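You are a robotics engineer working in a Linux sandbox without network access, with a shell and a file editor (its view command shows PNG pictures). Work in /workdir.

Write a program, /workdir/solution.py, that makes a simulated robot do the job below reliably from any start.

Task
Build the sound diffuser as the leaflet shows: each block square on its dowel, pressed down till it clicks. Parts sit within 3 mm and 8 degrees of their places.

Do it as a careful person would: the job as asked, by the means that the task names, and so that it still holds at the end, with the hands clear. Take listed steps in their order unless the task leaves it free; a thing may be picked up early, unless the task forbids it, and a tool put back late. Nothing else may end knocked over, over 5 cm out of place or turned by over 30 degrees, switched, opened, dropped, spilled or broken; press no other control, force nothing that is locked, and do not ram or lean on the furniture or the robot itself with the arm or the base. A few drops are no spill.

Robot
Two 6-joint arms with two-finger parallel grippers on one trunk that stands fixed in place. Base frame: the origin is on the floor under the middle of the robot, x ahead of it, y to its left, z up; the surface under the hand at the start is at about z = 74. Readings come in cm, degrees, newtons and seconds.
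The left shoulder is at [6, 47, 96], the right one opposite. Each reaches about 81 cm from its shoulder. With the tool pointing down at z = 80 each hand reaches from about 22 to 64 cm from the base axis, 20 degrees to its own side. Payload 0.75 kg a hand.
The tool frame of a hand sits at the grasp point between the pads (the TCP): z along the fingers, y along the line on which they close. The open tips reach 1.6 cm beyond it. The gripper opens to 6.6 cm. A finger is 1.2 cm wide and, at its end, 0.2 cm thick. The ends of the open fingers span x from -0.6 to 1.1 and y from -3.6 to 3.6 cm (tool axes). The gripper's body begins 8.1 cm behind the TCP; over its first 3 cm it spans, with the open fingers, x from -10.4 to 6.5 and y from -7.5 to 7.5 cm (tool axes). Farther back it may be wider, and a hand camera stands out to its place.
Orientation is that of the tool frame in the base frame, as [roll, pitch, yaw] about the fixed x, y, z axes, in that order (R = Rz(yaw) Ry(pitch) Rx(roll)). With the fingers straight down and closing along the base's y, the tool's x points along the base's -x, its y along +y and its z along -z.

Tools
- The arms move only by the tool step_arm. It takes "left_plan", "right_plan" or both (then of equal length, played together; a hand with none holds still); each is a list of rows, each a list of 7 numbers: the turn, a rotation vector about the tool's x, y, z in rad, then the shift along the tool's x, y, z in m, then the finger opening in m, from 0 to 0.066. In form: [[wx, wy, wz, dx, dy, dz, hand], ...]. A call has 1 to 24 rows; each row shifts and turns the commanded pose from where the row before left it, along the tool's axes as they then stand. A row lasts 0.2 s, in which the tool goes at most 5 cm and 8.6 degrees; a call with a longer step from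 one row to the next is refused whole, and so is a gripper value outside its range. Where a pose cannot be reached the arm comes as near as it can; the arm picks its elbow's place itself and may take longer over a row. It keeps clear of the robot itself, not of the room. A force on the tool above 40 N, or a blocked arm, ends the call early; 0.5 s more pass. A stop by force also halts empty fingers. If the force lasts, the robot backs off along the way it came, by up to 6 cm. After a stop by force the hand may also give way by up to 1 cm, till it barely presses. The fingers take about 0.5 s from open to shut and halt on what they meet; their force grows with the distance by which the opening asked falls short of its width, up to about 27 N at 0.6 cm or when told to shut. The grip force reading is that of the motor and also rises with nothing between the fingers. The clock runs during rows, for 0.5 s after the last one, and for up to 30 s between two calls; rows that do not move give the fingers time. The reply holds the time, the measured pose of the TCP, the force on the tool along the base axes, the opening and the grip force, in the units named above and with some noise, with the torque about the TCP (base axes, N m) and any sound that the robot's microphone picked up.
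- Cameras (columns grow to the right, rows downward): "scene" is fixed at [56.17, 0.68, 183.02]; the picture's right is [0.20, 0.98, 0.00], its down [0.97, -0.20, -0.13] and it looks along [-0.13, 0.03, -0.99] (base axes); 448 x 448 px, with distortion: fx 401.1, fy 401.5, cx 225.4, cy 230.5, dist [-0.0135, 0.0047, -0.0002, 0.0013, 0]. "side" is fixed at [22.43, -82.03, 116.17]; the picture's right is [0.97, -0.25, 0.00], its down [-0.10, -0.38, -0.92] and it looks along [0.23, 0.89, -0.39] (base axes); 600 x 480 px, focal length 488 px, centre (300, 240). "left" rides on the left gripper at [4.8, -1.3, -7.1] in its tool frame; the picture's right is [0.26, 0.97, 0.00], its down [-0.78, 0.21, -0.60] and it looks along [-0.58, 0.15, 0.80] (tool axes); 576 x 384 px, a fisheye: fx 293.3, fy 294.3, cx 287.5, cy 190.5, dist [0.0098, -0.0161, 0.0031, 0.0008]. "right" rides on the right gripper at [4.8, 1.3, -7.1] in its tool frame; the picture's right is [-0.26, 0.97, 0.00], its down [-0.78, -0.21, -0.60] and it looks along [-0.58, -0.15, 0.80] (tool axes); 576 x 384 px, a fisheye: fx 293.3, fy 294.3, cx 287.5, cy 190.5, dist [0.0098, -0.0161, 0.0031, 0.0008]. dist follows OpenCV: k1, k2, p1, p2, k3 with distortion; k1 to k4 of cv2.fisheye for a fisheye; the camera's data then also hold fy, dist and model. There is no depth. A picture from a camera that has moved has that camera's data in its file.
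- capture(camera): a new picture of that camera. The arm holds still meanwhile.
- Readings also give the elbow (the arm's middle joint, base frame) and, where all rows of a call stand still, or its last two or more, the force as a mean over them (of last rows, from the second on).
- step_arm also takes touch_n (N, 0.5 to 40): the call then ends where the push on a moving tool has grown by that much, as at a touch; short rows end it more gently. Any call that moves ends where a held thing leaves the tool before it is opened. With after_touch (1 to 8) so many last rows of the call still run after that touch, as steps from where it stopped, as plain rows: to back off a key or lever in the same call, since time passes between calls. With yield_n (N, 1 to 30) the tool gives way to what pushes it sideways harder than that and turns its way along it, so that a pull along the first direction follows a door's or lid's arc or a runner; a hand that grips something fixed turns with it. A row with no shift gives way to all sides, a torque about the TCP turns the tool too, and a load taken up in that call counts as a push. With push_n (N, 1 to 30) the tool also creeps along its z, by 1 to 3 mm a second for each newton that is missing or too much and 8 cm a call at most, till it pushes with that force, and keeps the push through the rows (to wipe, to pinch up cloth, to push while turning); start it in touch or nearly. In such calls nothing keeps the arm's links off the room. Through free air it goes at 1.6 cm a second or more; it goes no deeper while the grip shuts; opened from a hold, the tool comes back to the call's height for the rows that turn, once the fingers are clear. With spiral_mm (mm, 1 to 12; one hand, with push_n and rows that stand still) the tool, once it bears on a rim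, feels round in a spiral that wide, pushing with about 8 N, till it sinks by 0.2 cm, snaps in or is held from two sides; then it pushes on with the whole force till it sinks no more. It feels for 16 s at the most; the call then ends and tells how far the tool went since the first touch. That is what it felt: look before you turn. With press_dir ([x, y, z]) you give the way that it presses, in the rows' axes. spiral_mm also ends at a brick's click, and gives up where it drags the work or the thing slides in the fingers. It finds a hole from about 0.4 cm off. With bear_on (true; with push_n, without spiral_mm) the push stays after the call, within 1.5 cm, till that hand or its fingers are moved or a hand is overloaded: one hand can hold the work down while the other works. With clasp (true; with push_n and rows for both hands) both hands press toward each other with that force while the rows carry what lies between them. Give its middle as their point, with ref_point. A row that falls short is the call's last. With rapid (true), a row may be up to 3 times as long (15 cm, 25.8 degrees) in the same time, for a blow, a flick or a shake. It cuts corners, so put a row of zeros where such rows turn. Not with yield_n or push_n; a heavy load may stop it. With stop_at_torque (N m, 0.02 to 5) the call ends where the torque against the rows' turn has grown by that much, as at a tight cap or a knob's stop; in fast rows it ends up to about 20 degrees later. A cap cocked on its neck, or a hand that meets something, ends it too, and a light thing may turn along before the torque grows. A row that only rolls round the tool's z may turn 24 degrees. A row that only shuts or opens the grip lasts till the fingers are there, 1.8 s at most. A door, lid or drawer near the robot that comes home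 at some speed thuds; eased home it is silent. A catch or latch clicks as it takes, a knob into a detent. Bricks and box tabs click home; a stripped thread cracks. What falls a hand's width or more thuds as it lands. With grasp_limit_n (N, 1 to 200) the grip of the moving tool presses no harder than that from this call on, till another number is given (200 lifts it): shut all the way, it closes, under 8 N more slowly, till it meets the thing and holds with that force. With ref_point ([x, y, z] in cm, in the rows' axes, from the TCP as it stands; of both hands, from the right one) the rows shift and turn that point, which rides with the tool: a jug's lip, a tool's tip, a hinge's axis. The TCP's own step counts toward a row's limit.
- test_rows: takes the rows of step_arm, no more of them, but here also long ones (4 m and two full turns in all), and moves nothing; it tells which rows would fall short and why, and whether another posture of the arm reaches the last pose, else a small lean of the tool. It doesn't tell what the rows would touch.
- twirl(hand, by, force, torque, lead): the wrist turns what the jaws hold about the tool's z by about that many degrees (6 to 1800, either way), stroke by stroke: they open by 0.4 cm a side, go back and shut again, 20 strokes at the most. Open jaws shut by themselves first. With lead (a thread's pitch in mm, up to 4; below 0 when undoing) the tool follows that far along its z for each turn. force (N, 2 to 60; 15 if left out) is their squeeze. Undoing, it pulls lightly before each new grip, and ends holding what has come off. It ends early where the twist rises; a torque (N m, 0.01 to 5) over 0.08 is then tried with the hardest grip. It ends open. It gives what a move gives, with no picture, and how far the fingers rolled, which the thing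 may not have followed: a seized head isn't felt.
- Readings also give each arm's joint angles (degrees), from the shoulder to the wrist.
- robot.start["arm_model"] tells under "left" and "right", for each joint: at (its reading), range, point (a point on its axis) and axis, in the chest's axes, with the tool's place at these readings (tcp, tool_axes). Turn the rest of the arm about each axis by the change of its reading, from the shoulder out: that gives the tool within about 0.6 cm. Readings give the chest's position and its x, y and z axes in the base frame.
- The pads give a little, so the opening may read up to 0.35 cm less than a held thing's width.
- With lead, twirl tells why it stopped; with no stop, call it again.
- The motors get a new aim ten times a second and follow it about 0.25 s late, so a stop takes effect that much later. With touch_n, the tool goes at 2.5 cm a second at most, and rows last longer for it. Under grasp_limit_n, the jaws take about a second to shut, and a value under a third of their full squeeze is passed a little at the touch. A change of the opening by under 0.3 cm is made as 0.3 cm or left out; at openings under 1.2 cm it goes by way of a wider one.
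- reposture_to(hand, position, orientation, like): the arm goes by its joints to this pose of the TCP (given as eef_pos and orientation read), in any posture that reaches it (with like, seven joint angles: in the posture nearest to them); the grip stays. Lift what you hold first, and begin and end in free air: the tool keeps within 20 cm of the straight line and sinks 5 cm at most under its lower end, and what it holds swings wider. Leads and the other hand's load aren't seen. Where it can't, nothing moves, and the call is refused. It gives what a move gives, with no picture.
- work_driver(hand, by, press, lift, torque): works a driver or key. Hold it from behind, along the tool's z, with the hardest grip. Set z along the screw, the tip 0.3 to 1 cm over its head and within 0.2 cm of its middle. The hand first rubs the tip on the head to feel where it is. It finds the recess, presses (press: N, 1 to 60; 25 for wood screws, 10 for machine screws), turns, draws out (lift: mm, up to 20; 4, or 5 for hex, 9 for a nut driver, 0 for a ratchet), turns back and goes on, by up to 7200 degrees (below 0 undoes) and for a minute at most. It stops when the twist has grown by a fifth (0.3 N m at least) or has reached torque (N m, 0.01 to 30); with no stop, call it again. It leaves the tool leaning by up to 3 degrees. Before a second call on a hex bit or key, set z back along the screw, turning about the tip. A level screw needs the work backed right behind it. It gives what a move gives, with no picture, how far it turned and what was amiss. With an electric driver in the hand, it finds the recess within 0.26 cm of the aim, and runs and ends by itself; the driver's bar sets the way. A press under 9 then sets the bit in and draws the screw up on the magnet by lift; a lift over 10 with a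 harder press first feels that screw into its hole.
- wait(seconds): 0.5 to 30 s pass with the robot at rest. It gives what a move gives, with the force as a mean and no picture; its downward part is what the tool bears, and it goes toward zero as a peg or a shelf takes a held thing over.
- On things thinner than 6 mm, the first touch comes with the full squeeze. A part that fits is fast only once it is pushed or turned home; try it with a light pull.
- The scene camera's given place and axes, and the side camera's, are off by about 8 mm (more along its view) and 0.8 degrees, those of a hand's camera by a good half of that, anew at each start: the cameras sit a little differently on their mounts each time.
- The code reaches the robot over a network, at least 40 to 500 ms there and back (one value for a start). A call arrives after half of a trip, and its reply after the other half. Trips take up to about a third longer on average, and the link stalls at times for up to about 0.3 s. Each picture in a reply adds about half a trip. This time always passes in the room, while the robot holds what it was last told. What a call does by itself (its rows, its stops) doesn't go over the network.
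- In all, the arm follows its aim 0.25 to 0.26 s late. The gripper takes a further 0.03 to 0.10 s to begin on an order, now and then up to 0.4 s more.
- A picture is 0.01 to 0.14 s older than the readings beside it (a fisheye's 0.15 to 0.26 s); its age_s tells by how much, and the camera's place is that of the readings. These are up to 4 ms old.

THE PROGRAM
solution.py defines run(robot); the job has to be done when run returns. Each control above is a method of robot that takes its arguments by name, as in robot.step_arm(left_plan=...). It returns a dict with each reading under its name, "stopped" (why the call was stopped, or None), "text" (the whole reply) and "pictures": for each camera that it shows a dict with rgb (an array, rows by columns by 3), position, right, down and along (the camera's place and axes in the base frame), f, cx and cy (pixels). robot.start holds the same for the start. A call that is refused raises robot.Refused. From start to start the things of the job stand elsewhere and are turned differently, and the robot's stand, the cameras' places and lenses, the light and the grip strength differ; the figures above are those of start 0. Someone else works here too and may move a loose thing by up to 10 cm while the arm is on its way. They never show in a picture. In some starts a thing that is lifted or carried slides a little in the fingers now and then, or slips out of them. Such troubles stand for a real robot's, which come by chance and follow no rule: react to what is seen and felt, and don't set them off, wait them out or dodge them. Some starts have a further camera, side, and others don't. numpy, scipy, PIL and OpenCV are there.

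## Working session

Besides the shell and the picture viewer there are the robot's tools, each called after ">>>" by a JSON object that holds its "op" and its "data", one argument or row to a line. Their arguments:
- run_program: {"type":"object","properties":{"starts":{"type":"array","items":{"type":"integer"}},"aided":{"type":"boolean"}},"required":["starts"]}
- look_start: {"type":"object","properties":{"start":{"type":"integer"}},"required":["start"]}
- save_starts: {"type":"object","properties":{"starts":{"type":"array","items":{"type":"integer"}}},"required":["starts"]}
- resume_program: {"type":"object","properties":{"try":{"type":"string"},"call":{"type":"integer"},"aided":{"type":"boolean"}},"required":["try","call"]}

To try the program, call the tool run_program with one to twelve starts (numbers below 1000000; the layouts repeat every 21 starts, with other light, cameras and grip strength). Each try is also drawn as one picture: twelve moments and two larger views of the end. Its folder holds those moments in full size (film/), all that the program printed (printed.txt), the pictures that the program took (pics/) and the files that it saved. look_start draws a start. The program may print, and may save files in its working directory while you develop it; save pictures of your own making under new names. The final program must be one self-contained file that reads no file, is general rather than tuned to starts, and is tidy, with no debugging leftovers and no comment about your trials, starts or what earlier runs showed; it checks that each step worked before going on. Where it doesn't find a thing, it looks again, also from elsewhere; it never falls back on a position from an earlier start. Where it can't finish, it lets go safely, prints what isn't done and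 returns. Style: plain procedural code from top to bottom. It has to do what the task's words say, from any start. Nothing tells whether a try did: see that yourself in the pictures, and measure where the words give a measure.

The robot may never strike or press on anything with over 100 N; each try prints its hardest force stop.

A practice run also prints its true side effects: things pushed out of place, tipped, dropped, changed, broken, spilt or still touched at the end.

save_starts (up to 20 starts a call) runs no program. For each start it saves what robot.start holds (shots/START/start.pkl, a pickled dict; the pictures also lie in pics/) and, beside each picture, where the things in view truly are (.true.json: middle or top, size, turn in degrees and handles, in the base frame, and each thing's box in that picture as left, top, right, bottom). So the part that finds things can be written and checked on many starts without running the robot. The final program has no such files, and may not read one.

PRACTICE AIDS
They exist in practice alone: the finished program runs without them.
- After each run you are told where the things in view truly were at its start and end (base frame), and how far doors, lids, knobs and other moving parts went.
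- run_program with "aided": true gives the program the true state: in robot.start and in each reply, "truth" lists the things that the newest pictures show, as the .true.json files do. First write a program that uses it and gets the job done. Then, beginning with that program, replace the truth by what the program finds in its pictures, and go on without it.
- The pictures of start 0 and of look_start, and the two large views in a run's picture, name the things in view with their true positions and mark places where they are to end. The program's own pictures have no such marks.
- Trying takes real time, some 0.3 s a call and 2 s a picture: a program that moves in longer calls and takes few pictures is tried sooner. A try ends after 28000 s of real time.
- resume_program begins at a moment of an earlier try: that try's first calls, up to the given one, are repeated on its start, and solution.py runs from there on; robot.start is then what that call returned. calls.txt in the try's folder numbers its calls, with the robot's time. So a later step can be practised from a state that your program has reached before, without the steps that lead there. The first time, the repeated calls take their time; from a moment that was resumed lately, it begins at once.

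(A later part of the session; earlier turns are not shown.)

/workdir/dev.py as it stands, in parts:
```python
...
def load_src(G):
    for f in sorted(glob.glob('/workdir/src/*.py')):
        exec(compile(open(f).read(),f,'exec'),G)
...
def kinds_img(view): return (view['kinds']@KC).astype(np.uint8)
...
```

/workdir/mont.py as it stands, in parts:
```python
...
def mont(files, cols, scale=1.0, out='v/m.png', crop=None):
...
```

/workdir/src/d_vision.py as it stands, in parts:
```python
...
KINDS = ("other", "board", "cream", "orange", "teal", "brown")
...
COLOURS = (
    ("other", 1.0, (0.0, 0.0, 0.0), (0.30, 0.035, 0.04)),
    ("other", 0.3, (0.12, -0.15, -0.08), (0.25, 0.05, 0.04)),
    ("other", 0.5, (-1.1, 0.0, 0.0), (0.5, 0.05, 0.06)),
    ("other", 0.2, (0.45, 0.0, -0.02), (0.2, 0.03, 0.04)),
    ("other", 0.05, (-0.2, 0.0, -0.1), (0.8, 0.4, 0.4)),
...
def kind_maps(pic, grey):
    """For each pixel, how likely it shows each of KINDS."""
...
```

```bash
cd /workdir; cat src/d_vision.py src/e_motion.py
```

```text
# ---------------------------------------------------------------- pictures: colours

KINDS = ("other", "board", "cream", "orange", "teal", "brown")

# Lightness, redness and blueness (logarithms, against the table's grey): kind, share, mean, spread.
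COLOURS = (
    ("other", 1.0, (0.0, 0.0, 0.0), (0.30, 0.035, 0.04)),
    ("other", 0.3, (0.12, -0.15, -0.08), (0.25, 0.05, 0.04)),
    ("other", 0.5, (-1.1, 0.0, 0.0), (0.5, 0.05, 0.06)),
    ("other", 0.2, (0.45, 0.0, -0.02), (0.2, 0.03, 0.04)),
    ("other", 0.05, (-0.2, 0.0, -0.1), (0.8, 0.4, 0.4)),
    ("board", 1.0, (0.2, 0.19, -0.28), (0.22, 0.06, 0.11)),
    ("board", 0.3, (-0.5, 0.24, -0.38), (0.35, 0.07, 0.13)),
    ("cream", 0.7, (0.48, 0.04, -0.15), (0.15, 0.035, 0.05)),
    ("cream", 0.4, (-0.1, 0.07, -0.24), (0.3, 0.035, 0.07)),
    ("orange", 1.0, (-0.05, 0.50, -0.42), (0.22, 0.11, 0.14)),
    ("orange", 0.7, (-0.7, 0.66, -0.55), (0.4, 0.16, 0.2)),
    ("teal", 1.0, (0.1, -0.52, 0.02), (0.25, 0.14, 0.05)),
    ("teal", 0.7, (-0.55, -0.7, 0.0), (0.4, 0.25, 0.07)),
    ("brown", 1.0, (-0.45, 0.2, -0.06), (0.22, 0.055, 0.05)),
    ("brown", 0.7, (-1.1, 0.27, -0.11), (0.35, 0.08, 0.08)),
)


def tones(rgb):
    v = np.log(rgb.astype(np.float32) + 6)
    return np.stack([v[..., 1], v[..., 0] - v[..., 1], v[..., 2] - v[..., 1]], -1)


def table_tone(pic, cam):
    """The grey of the table top: the commonest dull colour where the table must be."""
    h, w = pic["rgb"].shape[:2]
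    uv = np.stack(np.meshgrid(np.arange(2, w, 4), np.arange(2, h, 4)), -1).reshape(-1, 2)
    d = rays(pic, uv.astype(float)) @ cam[:3, :3].T
    P = cam[:3, 3] + d * ((TABLE - cam[2, 3]) / np.minimum(d[:, 2:], -1e-3))
    c = tones(cv2.blur(pic["rgb"], (3, 3)))[uv[:, 1], uv[:, 0]]
    dull = (c[:, 0] > 4.2) & (abs(c[:, 1] - 0.06) < 0.14) & (abs(c[:, 2] + 0.1) < 0.2)
    inside = dull & (abs(P[:, 0] - 44) < 17) & (abs(P[:, 1] - 12) < 36)
    c = c[inside] if inside.sum() > 50 else c[dull]
    some = c[::max(1, len(c) // 300)]
    close = (np.abs(some[:, None] - c[None]) < (0.25, 0.025, 0.03)).all(-1)
    return np.median(c[close[close.sum(1).argmax()]], 0)


def kind_maps(pic, grey):
    """For each pixel, how likely it shows each of KINDS."""
    t = tones(cv2.GaussianBlur(pic["rgb"].astype(np.float32), (0, 0), 0.7)) - np.float32(grey)
    p = np.full(t.shape[:2] + (len(KINDS),), 1e-6, np.float32)
    for kind, share, mean, spread in COLOURS:
        z = (t - np.float32(mean)) / np.float32(spread)
        z = np.einsum("ijk,ijk->ij", z, z)
        p[..., KINDS.index(kind)] += np.float32(share / np.prod(spread)) / (1 + z / 8) ** 5.5
    return p / p.sum(-1, keepdims=True)


def finger_mask(pic, mount, opening):
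    mask = np.zeros(pic["rgb"].shape[:2], np.uint8)
    share = np.linspace(0, 1, 5)[:, None, None, None]
    for side in (-1, 1):
        for piece in FINGER:
            P = on_finger(piece, side, opening)
            P = (P[:, None] * share + P[None] * (1 - share)).reshape(-1, 3)
            cv2.fillConvexPoly(mask, cv2.convexHull(np.int32(project(pic, apply(inv(mount), P)).round())), 1)
    v, u = np.indices(mask.shape)
    mask[np.hypot(u - pic["cx"], v - pic["cy"]) > 1.04 * pic["f"]] = 1
    return cv2.dilate(mask, np.ones((5, 5), np.uint8))


def make_view(pic, rig, mount, grey, opening=None):
    """A picture with the pose of what carries the camera (rig) and the camera's place on it (mount)."""
    mask = np.zeros(pic["rgb"].shape[:2], np.uint8) if opening is None else finger_mask(pic, mount, opening)
    soft = np.sqrt(cv2.GaussianBlur(pic["rgb"].astype(np.float32), (0, 0), 0.6) + 4)
    return {"pic": pic, "rig": rig, "mount": mount, "mask": mask, "soft": soft, "kinds": kind_maps(pic, grey)}


def pixels(view, P):
    return project(view["pic"], apply(inv(view["rig"] @ view["mount"]), P))


def in_sight(view, uv, margin=2):
    h, w = view["mask"].shape
    ok = (uv[..., 0] >= margin) & (uv[..., 0] < w - 1 - margin) & (uv[..., 1] >= margin) & (uv[..., 1] < h - 1 - margin)
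    u, v = np.clip(uv[..., 0] + 0.5, 0, w - 1).astype(int), np.clip(uv[..., 1] + 0.5, 0, h - 1).astype(int)
    return ok & (view["mask"][v, u] == 0)


def sample(image, uv):
    flat = uv.reshape(-1, 2).astype(np.float32)
    n = len(flat)
    grid = np.zeros((n // 512 + 1, 512, 2), np.float32)
    grid.reshape(-1, 2)[:n] = flat
    layers = image.reshape(image.shape[:2] + (-1,))
    out = [cv2.remap(np.ascontiguousarray(layers[..., i:i + 3]), grid, None, cv2.INTER_LINEAR,
                     borderMode=cv2.BORDER_REPLICATE).reshape(grid.shape[0] * 512, -1)[:n]
           for i in range(0, layers.shape[2], 3)]
    return np.concatenate(out, 1).reshape(uv.shape[:-1] + image.shape[2:])


def trace(view, uv, bodies):
    """What the model shows at these pixels: the points hit and their bodies."""
    cam = view["rig"] @ view["mount"]
    d = rays(view["pic"], uv) @ cam[:3, :3].T
    t, index = cast(cam[:3, 3], d, bodies)
    return cam[:3, 3] + d * t[:, None], index


def kind_numbers(bodies):
    return np.array([KINDS.index(b["kind"]) if b["kind"] in KINDS else 0 for b in bodies] + [0])


# ---------------------------------------------------------------- pictures: fitting the model's edges

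def box_edges(view, body, spacing):
    """Points along a box's edges that face the camera: place, direction, outward direction, whether outline."""
    eye = apply(inv(body["T"]), (view["rig"] @ view["mount"])[:3, 3])
    half, out = body["half"], []
    for a in range(3):
        i, j = (a + 1) % 3, (a + 2) % 3
        for si in (-1, 1):
            for sj in (-1, 1):
                lean = np.array([si * eye[i] - half[i], sj * eye[j] - half[j]])
                if lean.max() <= 0:
                    continue
                mid = np.zeros(3)
                mid[i], mid[j] = si * half[i], sj * half[j]
                scale = view["pic"]["f"] / np.linalg.norm(eye - mid)
                thin = lean / np.linalg.norm(eye - mid) * 2 * half[[j, i]] * scale
                if thin.min() > 0 and thin.min() < 3:
                    continue
                n = int(np.clip(2 * half[a] * scale / spacing, 2, 40))
                P = mid + np.outer((np.arange(n) + 0.5) / n * 1.8 - 0.9, np.eye(3)[a] * half[a])
                outward = np.sign(mid)
                out.append(np.c_[P, np.tile(np.r_[np.eye(3)[a], outward, lean.min() <= 0], (n, 1))])
    return np.concatenate(out) if out else np.zeros((0, 10))


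def dowel_edges(view, board):
    eye = apply(inv(board["T"]), (view["rig"] @ view["mount"])[:3, 3])
    out = []
    for cell in CELLS:
        foot = dowel_foot(cell)
        if view["pic"]["f"] * DOWEL_RADIUS / np.linalg.norm(eye - foot) < 2.5:
            continue
        toward = np.arctan2(*(eye - foot)[1::-1])
        for a in toward + np.arange(8) * np.pi / 4:
            n = np.array([np.cos(a), np.sin(a), 0])
            out.append(np.r_[foot + DOWEL_RADIUS * n + DOWEL_HEIGHT * EZ, np.cross(EZ, n), n, 2])
        if np.hypot(*(eye - foot)[:2]) > 0.45 * eye[2]:
            for a in (toward - np.pi / 2, toward + np.pi / 2):
                n = np.array([np.cos(a), np.sin(a), 0])
                out += [np.r_[foot + DOWEL_RADIUS * n + z * DOWEL_HEIGHT * EZ, EZ, n, 3] for z in (0.35, 0.7)]
    return np.array(out).reshape(-1, 10)


def visible_edges(view, bodies, chosen, spacing):
    """The chosen bodies' edge points that nothing hides, with the kinds expected on their two sides."""
    cam = view["rig"] @ view["mount"]
    local, owner = [np.zeros((0, 10))], []
    for i in chosen:
        e = box_edges(view, bodies[i], spacing)
        if bodies[i]["kind"] == "board":
            e = np.r_[e, dowel_edges(view, bodies[i])]
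        local.append(e)
        owner += [i] * len(e)
    local, owner = np.concatenate(local), np.array(owner, int)
    T = np.array([b["T"] for b in bodies])[owner]
    P = np.einsum("nij,nj->ni", T[:, :3, :3], local[:, :3]) + T[:, :3, 3]
    uv = pixels(view, P)
    keep = in_sight(view, uv, 3) & ((P - cam[:3, 3]) @ cam[:3, 2] > 1)
    local, owner, T, P, uv = local[keep], owner[keep], T[keep], P[keep], uv[keep]
    along = unit(pixels(view, P + 0.01 * np.einsum("nij,nj->ni", T[:, :3, :3], local[:, 3:6])) - uv)
    normal = along[:, ::-1] * [1, -1]
    outward = pixels(view, P + 0.01 * np.einsum("nij,nj->ni", T[:, :3, :3], local[:, 6:9])) - uv
    normal *= np.where((outward * normal).sum(1) < 0, -1, 1)[:, None]
    distance = np.linalg.norm(P - cam[:3, 3], axis=1)
    keep = np.ones(len(P), bool)
    behind = []
    for step in (-2.5, 0.0, 2.5):
        Q, index = trace(view, uv + step * normal, bodies)
        nearer = np.linalg.norm(Q - cam[:3, 3], axis=1) < distance - 0.25
        keep &= ~(nearer & (index != owner) & (index >= 0)) & in_sight(view, uv + step * normal)
        behind.append(index)
    kinds = kind_numbers(bodies)
    edges = {"local": local[:, :3], "type": local[:, 9], "owner": owner, "uv": uv, "normal": normal,
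             "inside": kinds[owner], "outside": kinds[behind[2]], "clear": (behind[2] < 0) | (behind[2] == owner)}
    return {k: v[keep] for k, v in edges.items()}


def edge_strengths(view, edges, reach):
    """How much each place along an edge point's normal looks like that edge."""
    steps = np.arange(-reach - 3, reach + 4)
    line = edges["uv"][:, None] + steps[None, :, None] * edges["normal"][:, None]
    side = edges["normal"][:, None, ::-1] * [1, -1] * np.where(edges["type"] < 2, 1.3, 0.5)[:, None, None]
    colour = sample(view["soft"], np.stack([line - side, line, line + side])).mean(0)
    change = colour[:, 4:-2] - colour[:, 2:-4]
    light = change.mean(-1)
    strength = np.sqrt(light ** 2 + 6 * ((change - light[..., None]) ** 2).mean(-1))
    kinds = sample(view["kinds"], line)
    own = np.take_along_axis(kinds, edges["inside"][:, None, None], 2)[..., 0]
    inner, outer = np.maximum(own[:, :-6], own[:, 1:-5]), np.minimum(own[:, 6:], own[:, 5:-1])
    outline = ((edges["type"] == 1) & (edges["outside"] != edges["inside"]))[:, None]
    likely = np.where(outline, (0.1 + inner) * (1.1 - outer), (0.1 + inner) * (0.1 + np.maximum(own[:, 6:], own[:, 5:-1])))
    likely = np.where((edges["type"] == 3)[:, None] & (light < 0), 0, likely)
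    seen = in_sight(view, line)
    return strength, likely * (seen[:, :-6] & seen[:, 3:-3] & seen[:, 6:])


def find_edges(view, edges, reach):
    """The offset of the best picture edge along each normal, and a weight for it."""
    strength, likely = edge_strengths(view, edges, reach + 1)
    peak = (strength[:, 1:-1] >= strength[:, :-2]) & (strength[:, 1:-1] > strength[:, 2:])
    steps = np.arange(-reach, reach + 1)
    quality = peak * likely[:, 1:-1] * strength[:, 1:-1] ** 2 / (strength[:, 1:-1] ** 2 + 0.5 ** 2)
    k = (quality * np.sqrt(strength[:, 1:-1]) * np.exp(-(steps / reach) ** 2)).argmax(1)
    n = np.arange(len(k))
    a, b, c = strength[n, k], strength[n, k + 1], strength[n, k + 2]
    return steps[k] + np.clip(0.5 * (a - c) / np.minimum(a - 2 * b + c, -1e-6), -0.5, 0.5), np.minimum(quality[n, k], 1)


def spread(shift, turn):
    """Covariance of a pose from its spreads (cm and degrees; one number or three each)."""
    return np.diag(np.r_[np.ones(3) * shift, np.ones(3) * turn * RAD] ** 2 + 1e-10)


def fit(view, bodies, free, prior, reaches=(10, 7, 5, 3, 2, 2), start=None):
    """Move the rig and the free bodies (their indices) till the model's edges lie on the picture's.

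    The prior is the covariance of their nudges. Returns the nudges, what the picture tells about them
    (as an information matrix), and for each body how many edge points were in sight and how many found."""
    rig0, poses0 = view["rig"], [bodies[i]["T"] for i in free]
    y, told, tally = np.zeros(len(prior)), np.zeros(prior.shape), np.zeros((len(bodies), 2))
    if start is not None:
        y[:6] = gap(rig0, start)
    slot = np.zeros(len(bodies), int)
    slot[free] = np.arange(len(free))

    def settle():
        view["rig"] = nudged(rig0, y[:6])
        for k, i in enumerate(free):
            bodies[i]["T"] = nudged(poses0[k], y[6 + 6 * k:12 + 6 * k])

    settle()
    for reach in reaches:
        edges = visible_edges(view, bodies, free, 6)
        owner, normal = edges["owner"], edges["normal"]
        if len(owner) == 0:
            break
        offset, weight = find_edges(view, edges, reach)
        goal = edges["uv"] + offset[:, None] * normal
        weight *= np.where(edges["type"] == 0, 0.5, 1.0)
        for _ in range(3):
            T = np.array([b["T"] for b in bodies])[owner]
            P = np.einsum("nij,nj->ni", T[:, :3, :3], edges["local"]) + T[:, :3, 3]
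            uv = pixels(view, P + 1e-3 * np.r_[np.zeros((1, 3)), np.eye(3)][:, None])
            miss, g = ((goal - uv[0]) * normal).sum(1), ((uv[1:] - uv[0]) * normal).sum(2).T / 1e-3
            J = np.zeros((len(P), len(free) + 1, 6))
            J[:, 0] = -np.c_[g, np.cross(P - view["rig"][:3, 3], g)]
            J[np.arange(len(P)), slot[owner] + 1] = np.c_[g, np.cross(P - T[:, :3, 3], g)]
            J = J.reshape(len(P), -1)
            w = weight / (1 + (miss / (0.3 * reach)) ** 2) / max(1.1, reach / 3) ** 2
            told = J.T @ (J * w[:, None])
            y = np.linalg.solve(np.eye(len(y)) + prior @ told, prior @ (J.T @ (w * miss) + told @ y))
            settle()
        good = (abs(miss) < 1.2) & (weight > 0.1)
        tally = np.stack([np.bincount(owner, None, len(bodies)), np.bincount(owner, good, len(bodies))], 1)
        view["edges"] = (uv[0], goal, good)  #dbg
    return y, told, tally


def rough_rig(view, bodies, cov, rounds=5):
    """The rig's pose at which the model's colours best cover the picture's, by a shrinking random search."""
    rng = np.random.default_rng(0)
    h, w = view["mask"].shape
    step = 8 if view["pic"].get("model") == "fisheye" else 4
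    uv = np.stack(np.meshgrid(np.arange(2, w, step), np.arange(2, h, step)), -1).reshape(-1, 2).astype(float)
    rig0, best = view["rig"], np.zeros(6)
    cov = cov + 1e-10 * np.eye(6)
    root, info = np.linalg.cholesky(cov), np.linalg.inv(cov)
    gain = np.log((view["kinds"] + 0.1) / (view["kinds"][..., :1] + 0.1)) * (1 - view["mask"][..., None].astype(np.float32))
    for k in range(rounds):
        P, index = trace(dict(view, rig=nudged(rig0, best)), uv, bodies)
        kind = kind_numbers(bodies)[index]
        P, kind = P[kind > 0], kind[kind > 0]
        if len(P) < 5:
            break
        share = np.where(kind == 1, 0.4, 1.0)
        smooth = cv2.blur(gain, (1 + 2 * max(0, 4 - k),) * 2)
        tries = best + np.r_[np.zeros((1, 6)), rng.normal(size=(120, 6)) @ root.T * 0.55 ** k]
        cams = np.array([inv(nudged(rig0, d) @ view["mount"]) for d in tries])
        at = project(view["pic"], P @ cams[:, :3, :3].transpose(0, 2, 1) + cams[:, None, :3, 3]).round().astype(int)
        value = smooth[at[..., 1].clip(0, h - 1), at[..., 0].clip(0, w - 1), kind] @ share
        best = tries[np.argmax(value - 2 * np.einsum("ni,ij,nj->n", tries, info, tries))]
    return nudged(rig0, best)


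def find_mount(pics, mount, opening):
    """The hand camera's true place, from where the two fingertips show in pictures of different ground."""
    light = cv2.GaussianBlur(np.max([p["rgb"].max(-1) for p in pics], 0).astype(np.float32), (0, 0), 0.7)
    light = cv2.resize(light, None, fx=4, fy=4, interpolation=cv2.INTER_LINEAR)
    pic, A, b = pics[0], [np.eye(3) * 0.03], [mount[:3, 3] * 0.03]
    for side in (-1, 1):
        tip = on_finger(TIP, side, opening)
        uv = project(pic, apply(inv(mount), tip))
        ahead = unit(project(pic, apply(inv(mount), tip + [0.2, -0.15 * side, 1])) - uv)
        corner = np.int32((uv - 36) * 4)
        patch = light[corner[1]:corner[1] + 288, corner[0]:corner[0] + 288]
        low, high = np.percentile(patch, (8, 60))
        _, label, stats, _ = cv2.connectedComponentsWithStats(np.uint8(patch < low + min(0.4 * (high - low), 45)))
        v, u = np.nonzero(label == 1 + stats[1:, cv2.CC_STAT_AREA].argmax())
        found = (np.c_[u, v] + corner + 0.5) / 4 - 0.5
        found = found[np.argsort(found @ ahead)[-6:]].mean(0) + 1.5 * ahead
        d = mount[:3, :3] @ rays(pic, found)
        A.append(np.eye(3) - np.outer(d, d))
        b.append(A[-1] @ tip)
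    return frame(mount[:3, :3], np.linalg.lstsq(np.concatenate(A), np.concatenate(b), rcond=None)[0])


# ---------------------------------------------------------------- moving an arm

STIFFNESS = np.array([100, 255, 400, 60, 120, 50.0])
FRICTION = np.array([0.18, 1.22, 0.41, 0.18, 0.22, 0.30]) * RAD
DROOP = np.array([0.05, 0.60, -0.20, 0.0, 0.20, 0.05]) * RAD
WIDE_OPEN = 6.6


class Setback(Exception):
    """A step did not work out; the job goes on from a new look at things."""


def take_arm(robot, hand):
    arm = learn_arm(robot.start, hand)
    T = read_pose(robot.start, hand)
    arm.update(robot=robot, aim=T, q=inverse(arm, T), sense=np.zeros(6), flaws=np.zeros(len(FLAWS)),
               friction=FRICTION, droop=DROOP, opening=WIDE_OPEN, width=WIDE_OPEN, force=np.zeros(3),
               held=None, clicks=0, way=0.0, in_step=True,
               nominal_mount=inv(T) @ camera_pose(robot.start["pictures"][hand]))
    arm["mount"] = arm["nominal_mount"]
    return arm


def note_pose(arm, T):
    q = inverse(arm, T)
    arm["sense"] = np.clip(arm["sense"] + (q - arm["q"]) / (0.3 * RAD), -1, 1)
    arm["way"] += np.abs(q - arm["q"]).max()
    arm["q"] = q


def note_reply(arm, reply):
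    hand = arm["name"]
    note_pose(arm, read_pose(reply, hand))
    arm["width"], arm["force"] = reply[hand + "_opening"], np.array(reply[hand + "_contact_force"])
    heard = [line for line in reply["text"].split("\n") if line.startswith("heard")]
    arm["clicks"] += any("snap" in line or "click" in line for line in heard)
    DBG['clock'] = reply['clock']  #dbg
    if heard: say('      %s' % heard)  #dbg


def send(arm, poses, **options):
    """Command these tool poses, a row each or more where they lie too far apart."""
    rows = []
    for goal in poses:
        first, way = arm["aim"], gap(arm["aim"], goal)
        n = int(max(np.linalg.norm(way[:3]) / 4.8, np.linalg.norm(way[3:]) / (8.3 * RAD))) + 1
        for k in range(1, n + 1):
            pose = nudged(first, way * k / n)
            step = inv(arm["aim"]) @ pose
            rows.append(np.r_[rotvec(step[:3, :3]), step[:3, 3] / 100, min(arm["opening"] / 100, 0.066)].tolist())
            arm["aim"] = pose
    for k in range(0, len(rows), 24):
        reply = arm["robot"].step_arm(**{arm["name"] + "_plan": rows[k:k + 24]}, **options)
        note_reply(arm, reply)
        if reply["stopped"] or "out of reach" in reply["text"]:
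            say('      STOP', [x for x in reply['text'].split('\n') if not x.startswith(('left_', 'right_', 'chest'))])  #dbg
            arm["aim"], arm["in_step"] = read_pose(reply, arm["name"]), False
            if not options:
                raise Setback("the %s arm was stopped" % arm["name"])


def follow(arm, path, rest=0, learn=True):
    """Take the joints along a path, each aimed past its friction on the side to which it goes."""
    path = np.array(path)
    side = np.clip(np.diff(np.r_[[arm["q"]], path], axis=0) / (0.01 * RAD), -1, 1)
    side *= np.clip(np.abs(path - arm["q"]).max(0) / (0.05 * RAD), 0, 1)
    moved = np.abs(path[-1] - (path[-3] if len(path) > 2 else arm["q"])) > 0.1 * RAD
    aims = list(forward(arm, path - arm["droop"] + arm["friction"] * side))
    send(arm, aims + aims[-1:] * rest)
    dump(what='follow', hand=arm['name'], goal=path[-1], q=arm['q'], side=side[-1], moved=moved, droop=arm['droop'], friction=arm['friction'], learn=learn, n=len(path))  #dbg
    if learn:
        miss = np.clip(arm["q"] - path[-1], -0.8 * RAD, 0.8 * RAD) * moved
        arm["droop"] = DROOP + np.clip(arm["droop"] + 0.45 * miss - DROOP, -1.5 * RAD, 1.5 * RAD)
        arm["friction"] = np.clip(arm["friction"] - 0.08 * miss * side[-1], 0.5 * FRICTION, 1.6 * FRICTION)


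def paced(arm, corners, pace):
    """Rows along straight lines through these postures, slower at the two ends."""
    corners = np.array(corners)
    share = np.linspace(0, len(corners) - 1, 40 * (len(corners) - 1) + 1)
    dense = np.stack([np.interp(share, np.arange(len(corners)), c) for c in corners.T], 1)
    T = forward(arm, dense)
    shift = np.linalg.norm(np.diff(T[:, :3, 3], axis=0), axis=1)
    turn = np.linalg.norm(np.diff(T[:, :3, :3], axis=0), axis=(1, 2)) / np.sqrt(2)
    cost = np.max([shift / pace, turn / (7.5 * RAD), np.abs(np.diff(dense, axis=0)).max(1) / (9 * RAD)], 0)
    cost = np.r_[0, np.cumsum(cost + 1e-9)]
    n = int(cost[-1] + 0.6) + 2
    speed = np.minimum(1, np.minimum((np.arange(n) + 1) * 0.5, (n - np.arange(n)) ** 2 * 0.2))
    return np.stack([np.interp(np.cumsum(speed) / speed.sum() * cost[-1], cost, c) for c in dense.T], 1)


def line(arm, A, B, spacing=1.0):
    """Postures along the straight way from the true pose A to B, without the first."""
    way = gap(A, B)
    n = int(max(np.linalg.norm(way[:3]) / spacing, np.linalg.norm(way[3:]) / (4 * RAD))) + 1
    return np.array([joints_for(arm, nudged(A, way * k / n)) for k in range(1, n + 1)])


def glide(arm, T, pace=1.0, rest=0, learn=True):
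    path = line(arm, true_pose(arm), T, pace)
    if room(arm, path).min() < -4:
        raise Setback("a pose is out of the %s arm's reach" % arm["name"])
    if pace > 0.7:
        before = path[-2] if len(path) > 1 else arm["q"]
        path = np.r_[path[:-1], [0.3 * before + 0.7 * path[-1]], path[-1:]]
    follow(arm, path, rest, learn)


def set_fingers(arm, opening):
    arm["opening"] = opening
    send(arm, [arm["aim"]])


def bear_down(arm, newtons):
    """From where the tool bears on something, aim the soft joints so that it presses straight down."""
    lever = -jacobian(arm, arm["q"])[2] / 100
    aim = arm["q"] - arm["droop"] + newtons * lever / STIFFNESS + arm["friction"] * np.clip(lever * 20, -1, 1)
    now = inverse(arm, arm["aim"])
    send(arm, forward(arm, np.array([(now + aim) / 2, aim, aim])))


def ease_off(arm):
    send(arm, [forward(arm, arm["q"] - arm["droop"])] * 2)


def get_in_step(arm):
    """After a stop, give the robot a whole pose again, so that the rows start from a known one."""
    T = forward(arm, arm["q"] - arm["droop"])
    angles = Rotation.from_matrix(T[:3, :3]).as_euler("xyz", degrees=True)
    try:
        reply = arm["robot"].reposture_to(hand=arm["name"], position=T[:3, 3].tolist(), orientation=angles.tolist(),
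                                          like=np.insert(arm["q"] / RAD, 2, 0).tolist())
    except arm["robot"].Refused:
        return
    note_reply(arm, reply)
    arm["aim"], arm["in_step"] = read_pose(reply, arm["name"]) if reply["stopped"] else T, not reply["stopped"]
```

```bash
cd /workdir; cat dev.py dbg.py build.py e7.py t6.py mont.py
```

```text
import pickle, json, glob, numpy as np, cv2
from mont import mont
def load_src(G):
    for f in sorted(glob.glob('/workdir/src/*.py')):
        exec(compile(open(f).read(),f,'exec'),G)
def shot(i):
    s=pickle.load(open('/workdir/shots/%d/start.pkl'%i,'rb'))
    T={}
    for c in s['pictures']:
        for t in json.load(open('/workdir/shots/%d/pics/000_%s.true.json'%(i,c)))['things']:
            T[(t['name'],tuple(t['centre']))]=t
    return s,list(T.values())
def truth_pose(t):
    from scipy.spatial.transform import Rotation as R
    T=np.eye(4);T[:3,3]=t['centre']
    if t['tilt']>45:
        T[:3,:3]=R.from_euler('ZY',[t['yaw'],t['tilt']],degrees=True).as_matrix()
    else:
        T[:3,:3]=R.from_euler('z',t['yaw'],degrees=True).as_matrix()
    return T
np.set_printoptions(precision=2,suppress=True,linewidth=160)
def draw(view,scale=2,G=None):
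    im=cv2.resize(view['pic']['rgb'][...,::-1],None,fx=scale,fy=scale,interpolation=cv2.INTER_CUBIC)
    c,_=cv2.findContours(view['mask'],cv2.RETR_LIST,cv2.CHAIN_APPROX_NONE)
    for k in c: cv2.polylines(im,[np.int32((k+.5)*scale)],True,(255,120,0),1)
    if 'edges' in view:
        for uv,g,ok in zip(*view['edges']):
            cv2.circle(im,tuple(np.int32(((uv+.5)*scale-.5)*16)),16,(0,255,0) if ok else (0,0,255),-1,cv2.LINE_AA,4)
    return im
KC=np.array([[60,60,60],[0,140,200],[200,255,255],[0,60,255],[200,200,0],[200,0,160]])
def kinds_img(view): return (view['kinds']@KC).astype(np.uint8)
def truth_bodies(T,G):
    B=[]
    for t in T:
        k=t['name'].split()[0]
        if k=='diffuser':
            R=G['rz'](np.radians(t['yaw']+90.));B.insert(0,G['make_board'](G['frame'](R,np.array(t['centre'])+R@[-1.2,0,0])))
        else:
            P=truth_pose(t)
            if k=='cream' and abs(P[2,3]-75.2)<.11: P[2,3]=75.25
            B.append(G['make_block'](k,P))
    return B
def read_log(folder):
    L=[]
    with open(folder+'/log.pkl','rb') as f:
        while True:
            try: L.append(pickle.load(f))
            except EOFError: return L
def all_truth(L):
    T={}
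    for l in L:
        for t in (l.get('truth') or l.get('start',{}).get('truth',[])): T[(t['name'],tuple(np.round(np.array(t['centre'])/2)))]=t
    return list(T.values())
import pickle, time
np.set_printoptions(precision=2,suppress=True,linewidth=220)
DBG={'out':None,'log':[],'t0':time.time()}
def say(*a):
    if DBG['out'] is None: DBG['out']=open('out.txt','w')
    print(*a,file=DBG['out']);DBG['out'].flush()
def dump(**k):
    with open('log.pkl','ab') as f: pickle.dump(k,f)
def deg(g): return np.r_[g[:3]*10,g[3:]/RAD].round(1)
import sys,glob
args=sys.argv[1:];final='--final' in args
text=''.join(open(f).read() for f in sorted(glob.glob('/workdir/src/*.py')))
if final: text=''.join(l for l in text.splitlines(True) if not l.rstrip().endswith('#dbg'))
else: text+='\n\n'+open('/workdir/dbg.py').read()
for f in args:
    if not f.startswith('--'): text+='\n\n'+open(f).read()
open('/workdir/solution.py','w').write(text)
compile(text,'solution.py','exec')
def run(robot):
    arms=[take_arm(robot,h) for h in HANDS]
    def go(a,T): follow(a,paced(a,[a['q'],joints_for(a,T)],4.),rest=1)
    def park(a): go(a,pointing([25,50*np.sign(a['shoulder'][1]),105]))
    def snap(cam,a=None):
        c=robot.capture(camera=cam);dump(what='pic',cam=cam,pic=c['pictures'][cam],truth=c.get('truth'),sense=None if a is None else a['sense'],width=None if a is None else a['width'])
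    dump(what='start',start=robot.start)
    for a in arms: park(a)
    snap('scene')
    for a in arms:
        s=np.sign(a['shoulder'][1])
        for p,hd,tl in (([42,40,92],-75,0),([50,22,93],-60,10),([38,8,93],-10,0),([36,18,92],40,0)):
            if s<0: p=[p[0],p[1]-8,p[2]];
            go(a,pointing([p[0],p[1]*s,p[2]],hd*s*RAD,tl*RAD));snap(a['name'],a)
        if s>0:
            snap('scene');get_in_step(a);park(a)
from dev import *
load_src(globals())
from scipy.linalg import block_diag
OUT=[]
for f in sorted(glob.glob('runs/011_*')):
    L=read_log(f);start=L[0]['start'];T=all_truth(L);B=truth_bodies(T,globals())
    class R: pass
    R.start=start;arms={h:take_arm(R,h) for h in HANDS};pics=[l for l in L if l['what']=='pic']
    for h in HANDS: arms[h]['mount']=find_mount([l['pic'] for l in pics if l['cam']==h],arms[h]['nominal_mount'],6.6)
    msg=[]
    for k,l in enumerate(pics):
        if k==5: continue
        pic=l['pic'];cam=camera_pose(pic)
        if l['cam']=='scene': v=make_view(pic,cam,np.eye(4),table_tone(pic,cam));cov=spread(1,.9)
        else:
            a=arms[l['cam']];v=make_view(pic,cam@inv(a['nominal_mount']),a['mount'],table_tone(pic,cam),6.6);cov=spread(1.2,3)
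        b=[dict(x) for x in B];S=block_diag(cov,*[spread([.03,.03,0],[0,0,.3])]*len(b))
        y,H,t=fit(v,b,list(range(len(b))),S,start=rough_rig(v,b,cov));t=t.sum(0)
        msg.append('%.2f'%(t[1]/max(t[0],1)))
        OUT.append(dict(f=f,k=k,cam=l['cam'],pic=pic,rig=v['rig'],mount=v['mount'],bodies=b,sup=t[1]/max(t[0],1),grey=table_tone(pic,cam),mask=v['mask']))
    print(f,len(B),msg,[(arms[h]['mount']-arms[h]['nominal_mount'])[:3,3] for h in HANDS])
pickle.dump(OUT,open('fitted.pkl','wb'))
import cv2, numpy as np, sys
def mont(files, cols, scale=1.0, out='v/m.png', crop=None):
    ims=[]
    for f in files:
        im=cv2.imread(f) if isinstance(f,str) else f
        if crop: im=im[crop[1]:crop[3],crop[0]:crop[2]]
        ims.append(cv2.resize(im,None,fx=scale,fy=scale,interpolation=cv2.INTER_CUBIC))
    h=max(i.shape[0] for i in ims); w=max(i.shape[1] for i in ims)
    rows=(len(ims)+cols-1)//cols
    M=np.zeros((rows*h,cols*w,3),np.uint8)
    for k,i in enumerate(ims):
        M[k//cols*h:k//cols*h+i.shape[0],k%cols*w:k%cols*w+i.shape[1]]=i
    cv2.imwrite(out,M)
```

```bash
cd /workdir; cat t8.py t9.py; python3 -c "
from dev import *
F=pickle.load(open('fitted.pkl','rb'))
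ims=[f['pic']['rgb'][...,::-1] for f in F if f['cam']=='scene']
mont(ims,3,1.25,'v/m.png')
print([(f['f'],f['pic']['position']) for f in F if f['cam']=='scene'])
"
```

```text
from dev import *
load_src(globals())
D=pickle.load(open('fitted.pkl','rb'));S=[]
rng=np.random.default_rng(0)
for n,d in enumerate(D):
    if d['sup']<.74 or (d['f'].endswith('34') and d['cam']=='left'): continue
    pic=d['pic'];h,w=pic['rgb'].shape[:2];v=dict(pic=pic,rig=d['rig'],mount=d['mount'],mask=d['mask'])
    uv=np.stack(np.meshgrid(np.arange(0,w,2),np.arange(0,h,2)),-1).reshape(-1,2).astype(float)
    P,ix=trace(v,uv,d['bodies']);k=kind_numbers(d['bodies'])[ix].reshape(h//2,w//2).astype(np.uint8)
    ker=np.ones((3,3),np.uint8);pure=(cv2.erode(k,ker)==cv2.dilate(k,ker))&(cv2.dilate(d['mask'],np.ones((15,15),np.uint8))[::2,::2]==0)
    tab=((P[:,0]>28)&(P[:,0]<56)&(P[:,1]>-20)&(P[:,1]<45)).reshape(k.shape)
    rgb=cv2.GaussianBlur(pic['rgb'].astype(np.float32),(0,0),.7)[::2,::2];g=np.exp(np.array([d['grey'][0]+d['grey'][1],d['grey'][0],d['grey'][0]+d['grey'][2]]))-6
    for kk in range(6):
        m=pure&(k==kk)&(tab if kk==0 else True);c=rgb[m]
        if len(c)==0: continue
        c=c[rng.integers(len(c),size=min(len(c),150))];S.append(np.c_[c,np.tile(np.r_[g,kk,d['cam']=='scene'],(len(c),1))])
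S=np.concatenate(S);np.save('colours.npy',S)
def curve(v,c): 
    u=(v+4)/259;return np.log(u)-c*np.log(1.03-u)
im=np.full((1000,1500,3),255,np.uint8);KC2=[(90,90,90),(0,160,220),(0,200,0),(0,0,255),(200,150,0),(200,0,160)]
for col,c in enumerate((0,.35,.7)):
    t=curve(S[:,:3],c)-curve(S[:,3:6],c);L=t[:,1];a=t[:,0]-L;b=t[:,2]-L
    print(c,[ (np.std(a[S[:,6]==k]).round(3),np.std(b[S[:,6]==k]).round(3)) for k in range(6)])
    for i in rng.permutation(len(S))[:30000]:
        cv2.circle(im,(int(col*500+300+L[i]*110),int(300-a[i]*330)),1,KC2[int(S[i,6])],-1)
        cv2.circle(im,(int(col*500+300+L[i]*110),int(600-b[i]*450)),1,KC2[int(S[i,6])],-1)
cv2.imwrite('v/a.png',im);print(np.percentile(S[:,3:6],[0,50,100],axis=0))
from dev import *
load_src(globals())
S=np.load('colours.npy');t=tones(S[:,:3])-tones(S[:,3:6]);t[:,2]-=.08*t[:,0];ok=S[:,0]<247
for k,cut in enumerate((-9,-.3,.1,-.5,-.35,-.9)):
    for m in (t[:,0]>cut,t[:,0]<=cut):
        x=t[(S[:,6]==k)&m&ok]
        if len(x): print(KINDS[k],len(x),np.median(x,0),np.diff(np.percentile(x,[7,93],axis=0),axis=0)[0]/3*100,'clipped',((S[:,6]==k)&m&~ok).sum())
D=pickle.load(open('fitted.pkl','rb'));ims=[]
for st in (21,31,34,41):
  for h in HANDS:
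    P=[d['pic'] for d in D if d['f'].endswith(str(st)) and d['cam']==h]
    ims.append(np.max([p['rgb'][...,::-1] for p in P],0)[40:300,60:520])
mont(ims,4,.8,'v/a.png')
[('runs/011_start21', array([  9.47,  -5.26, 177.38])), ('runs/011_start24', array([ 55.23,  13.94, 180.3 ])), ('runs/011_start25', array([ 47.64,  40.27, 174.17])), ('runs/011_start26', array([  2.89, -97.01, 159.63])), ('runs/011_start29', array([ 65.28,   1.09, 183.11])), ('runs/011_start31', array([ 59.05,  27.9 , 212.6 ])), ('runs/011_start34', array([ 45.56,   6.7 , 216.04])), ('runs/011_start36', array([  4.73,   4.07, 211.98])), ('runs/011_start41', array([ 71.62,   1.81, 181.67]))]
```

View /workdir/v/m.png

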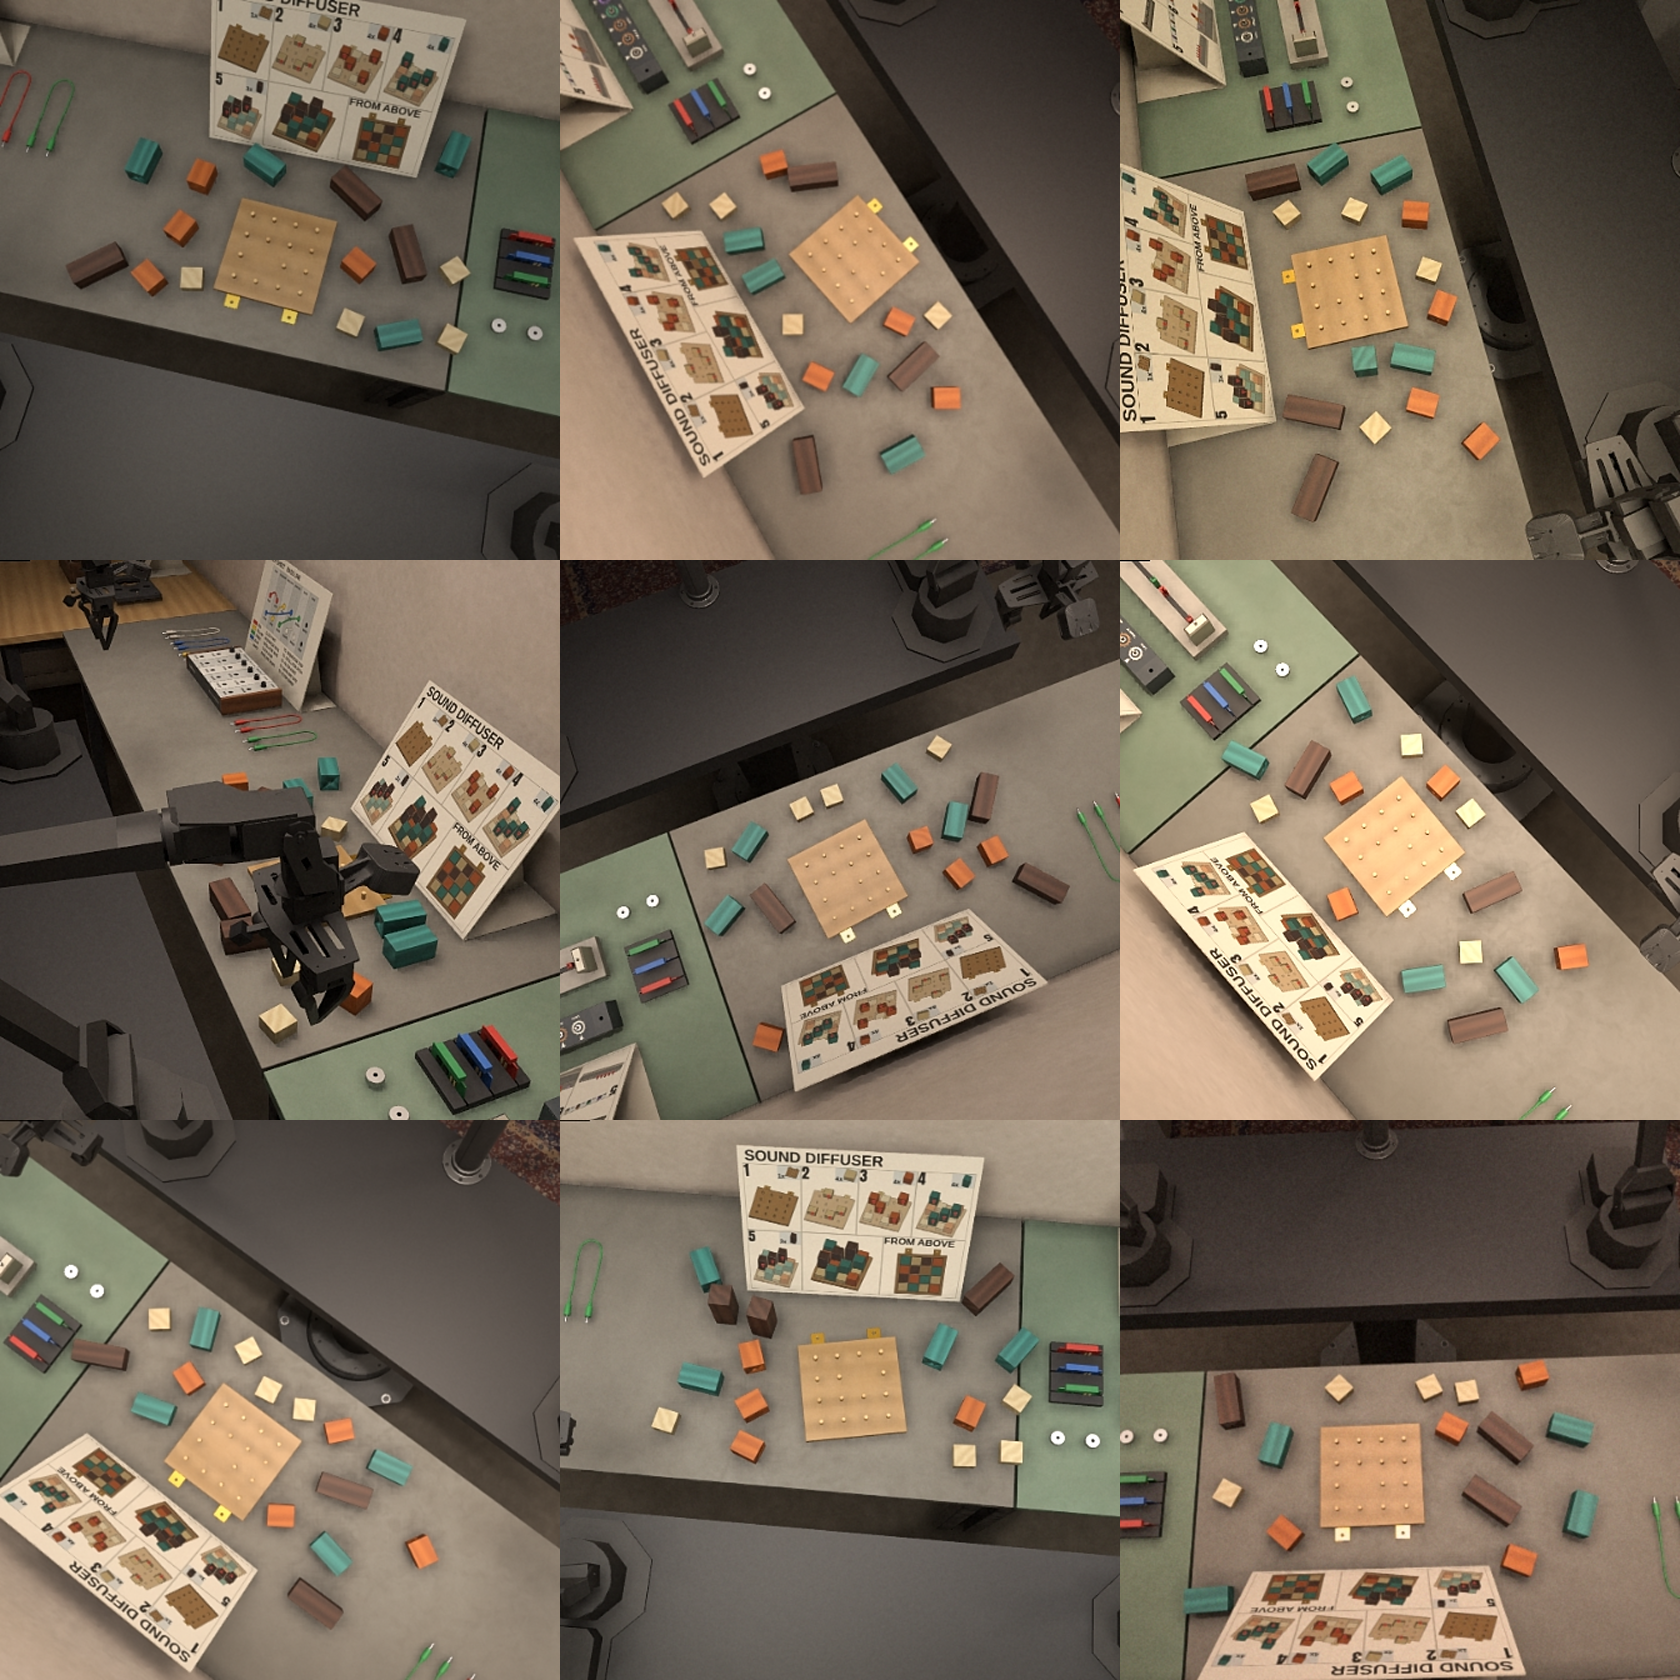

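```bash
cd /workdir; python3 - <<'EOF'
import re
s=open('src/d_vision.py').read()
a=s.index('COLOURS = (');b=s.index('def table_tone')
s=s[:a]+'''COLOURS = (
    ("other", 1.0, (0.0, 0.0, 0.0), (0.30, 0.025, 0.03)),
    ("other", 0.3, (0.15, -0.15, -0.08), (0.25, 0.05, 0.04)),
    ("other", 0.5, (-1.1, 0.0, 0.07), (0.5, 0.05, 0.06)),
    ("other", 0.2, (0.45, 0.0, -0.06), (0.2, 0.025, 0.03)),
    ("other", 0.05, (-0.2, 0.0, -0.1), (0.8, 0.4, 0.4)),
    ("board", 1.0, (0.17, 0.17, -0.28), (0.18, 0.035, 0.06)),
    ("board", 0.3, (-0.5, 0.24, -0.35), (0.3, 0.04, 0.08)),
    ("cream", 0.7, (0.44, 0.04, -0.18), (0.13, 0.035, 0.035)),
    ("cream", 0.4, (-0.3, 0.09, -0.19), (0.32, 0.03, 0.04)),
    ("orange", 1.0, (-0.11, 0.48, -0.42), (0.2, 0.07, 0.1)),
    ("orange", 0.7, (-0.9, 0.56, -0.49), (0.3, 0.07, 0.13)),
    ("teal", 1.0, (0.06, -0.55, 0.02), (0.22, 0.12, 0.035)),
    ("teal", 0.7, (-0.7, -0.55, 0.04), (0.3, 0.13, 0.04)),
    ("brown", 1.0, (-0.5, 0.22, -0.02), (0.2, 0.05, 0.04)),
    ("brown", 0.7, (-1.25, 0.26, -0.03), (0.28, 0.055, 0.05)),
)


def tones(rgb):
    v = np.log(rgb.astype(np.float32) + 6)
    return np.stack([v[..., 1], v[..., 0] - v[..., 1], v[..., 2] - v[..., 1]], -1)


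'''+s[b:]
a=s.index('def kind_maps');b=s.index('def finger_mask')
s=s[:a]+'''def kind_maps(pic, grey):
    """For each pixel, how likely it shows each of KINDS; an overexposed channel gives only a bound."""
    rgb = cv2.GaussianBlur(pic["rgb"].astype(np.float32), (0, 0), 0.7)
    t = tones(rgb) - np.float32(grey)
    t[..., 2] -= 0.08 * t[..., 0]
    red, green = rgb[..., 0] > 246, rgb[..., 1] > 246
    low = np.where(np.stack([green, red, np.zeros_like(red)], -1), 0, -99).astype(np.float32)
    high = np.where(np.stack([np.zeros_like(red), green, green], -1), 0, 99).astype(np.float32)
    p = np.full(t.shape[:2] + (len(KINDS),), 1e-6, np.float32)
    for kind, share, mean, width in COLOURS:
        z = np.clip((t - np.float32(mean)) / np.float32(width), low, high)
        z = np.einsum("ijk,ijk->ij", z, z)
        p[..., KINDS.index(kind)] += np.float32(share / np.prod(width)) / (1 + z / 8) ** 5.5
    return p / p.sum(-1, keepdims=True)


'''+s[b:]
open('src/d_vision.py','w').write(s)
EOF
cat > t10.py <<'EOF'
from dev import *
load_src(globals())
import time
F=pickle.load(open('fitted.pkl','rb'))
ims=[]
for f in F:
    if f['cam']=='scene':
        t=time.time();v=dict(kinds=kind_maps(f['pic'],f['grey']));ims.append(kinds_img(v))
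print(time.time()-t)
mont(ims,3,1.2,'v/m.png')
ims=[]
for f in F[2::9][:9]:
    v=dict(kinds=kind_maps(f['pic'],f['grey']));ims+= [f['pic']['rgb'][...,::-1],kinds_img(v)]
mont(ims[:16],4,.75,'v/a.png')
EOF
python3 t10.py
```

```text
0.07297801971435547
```

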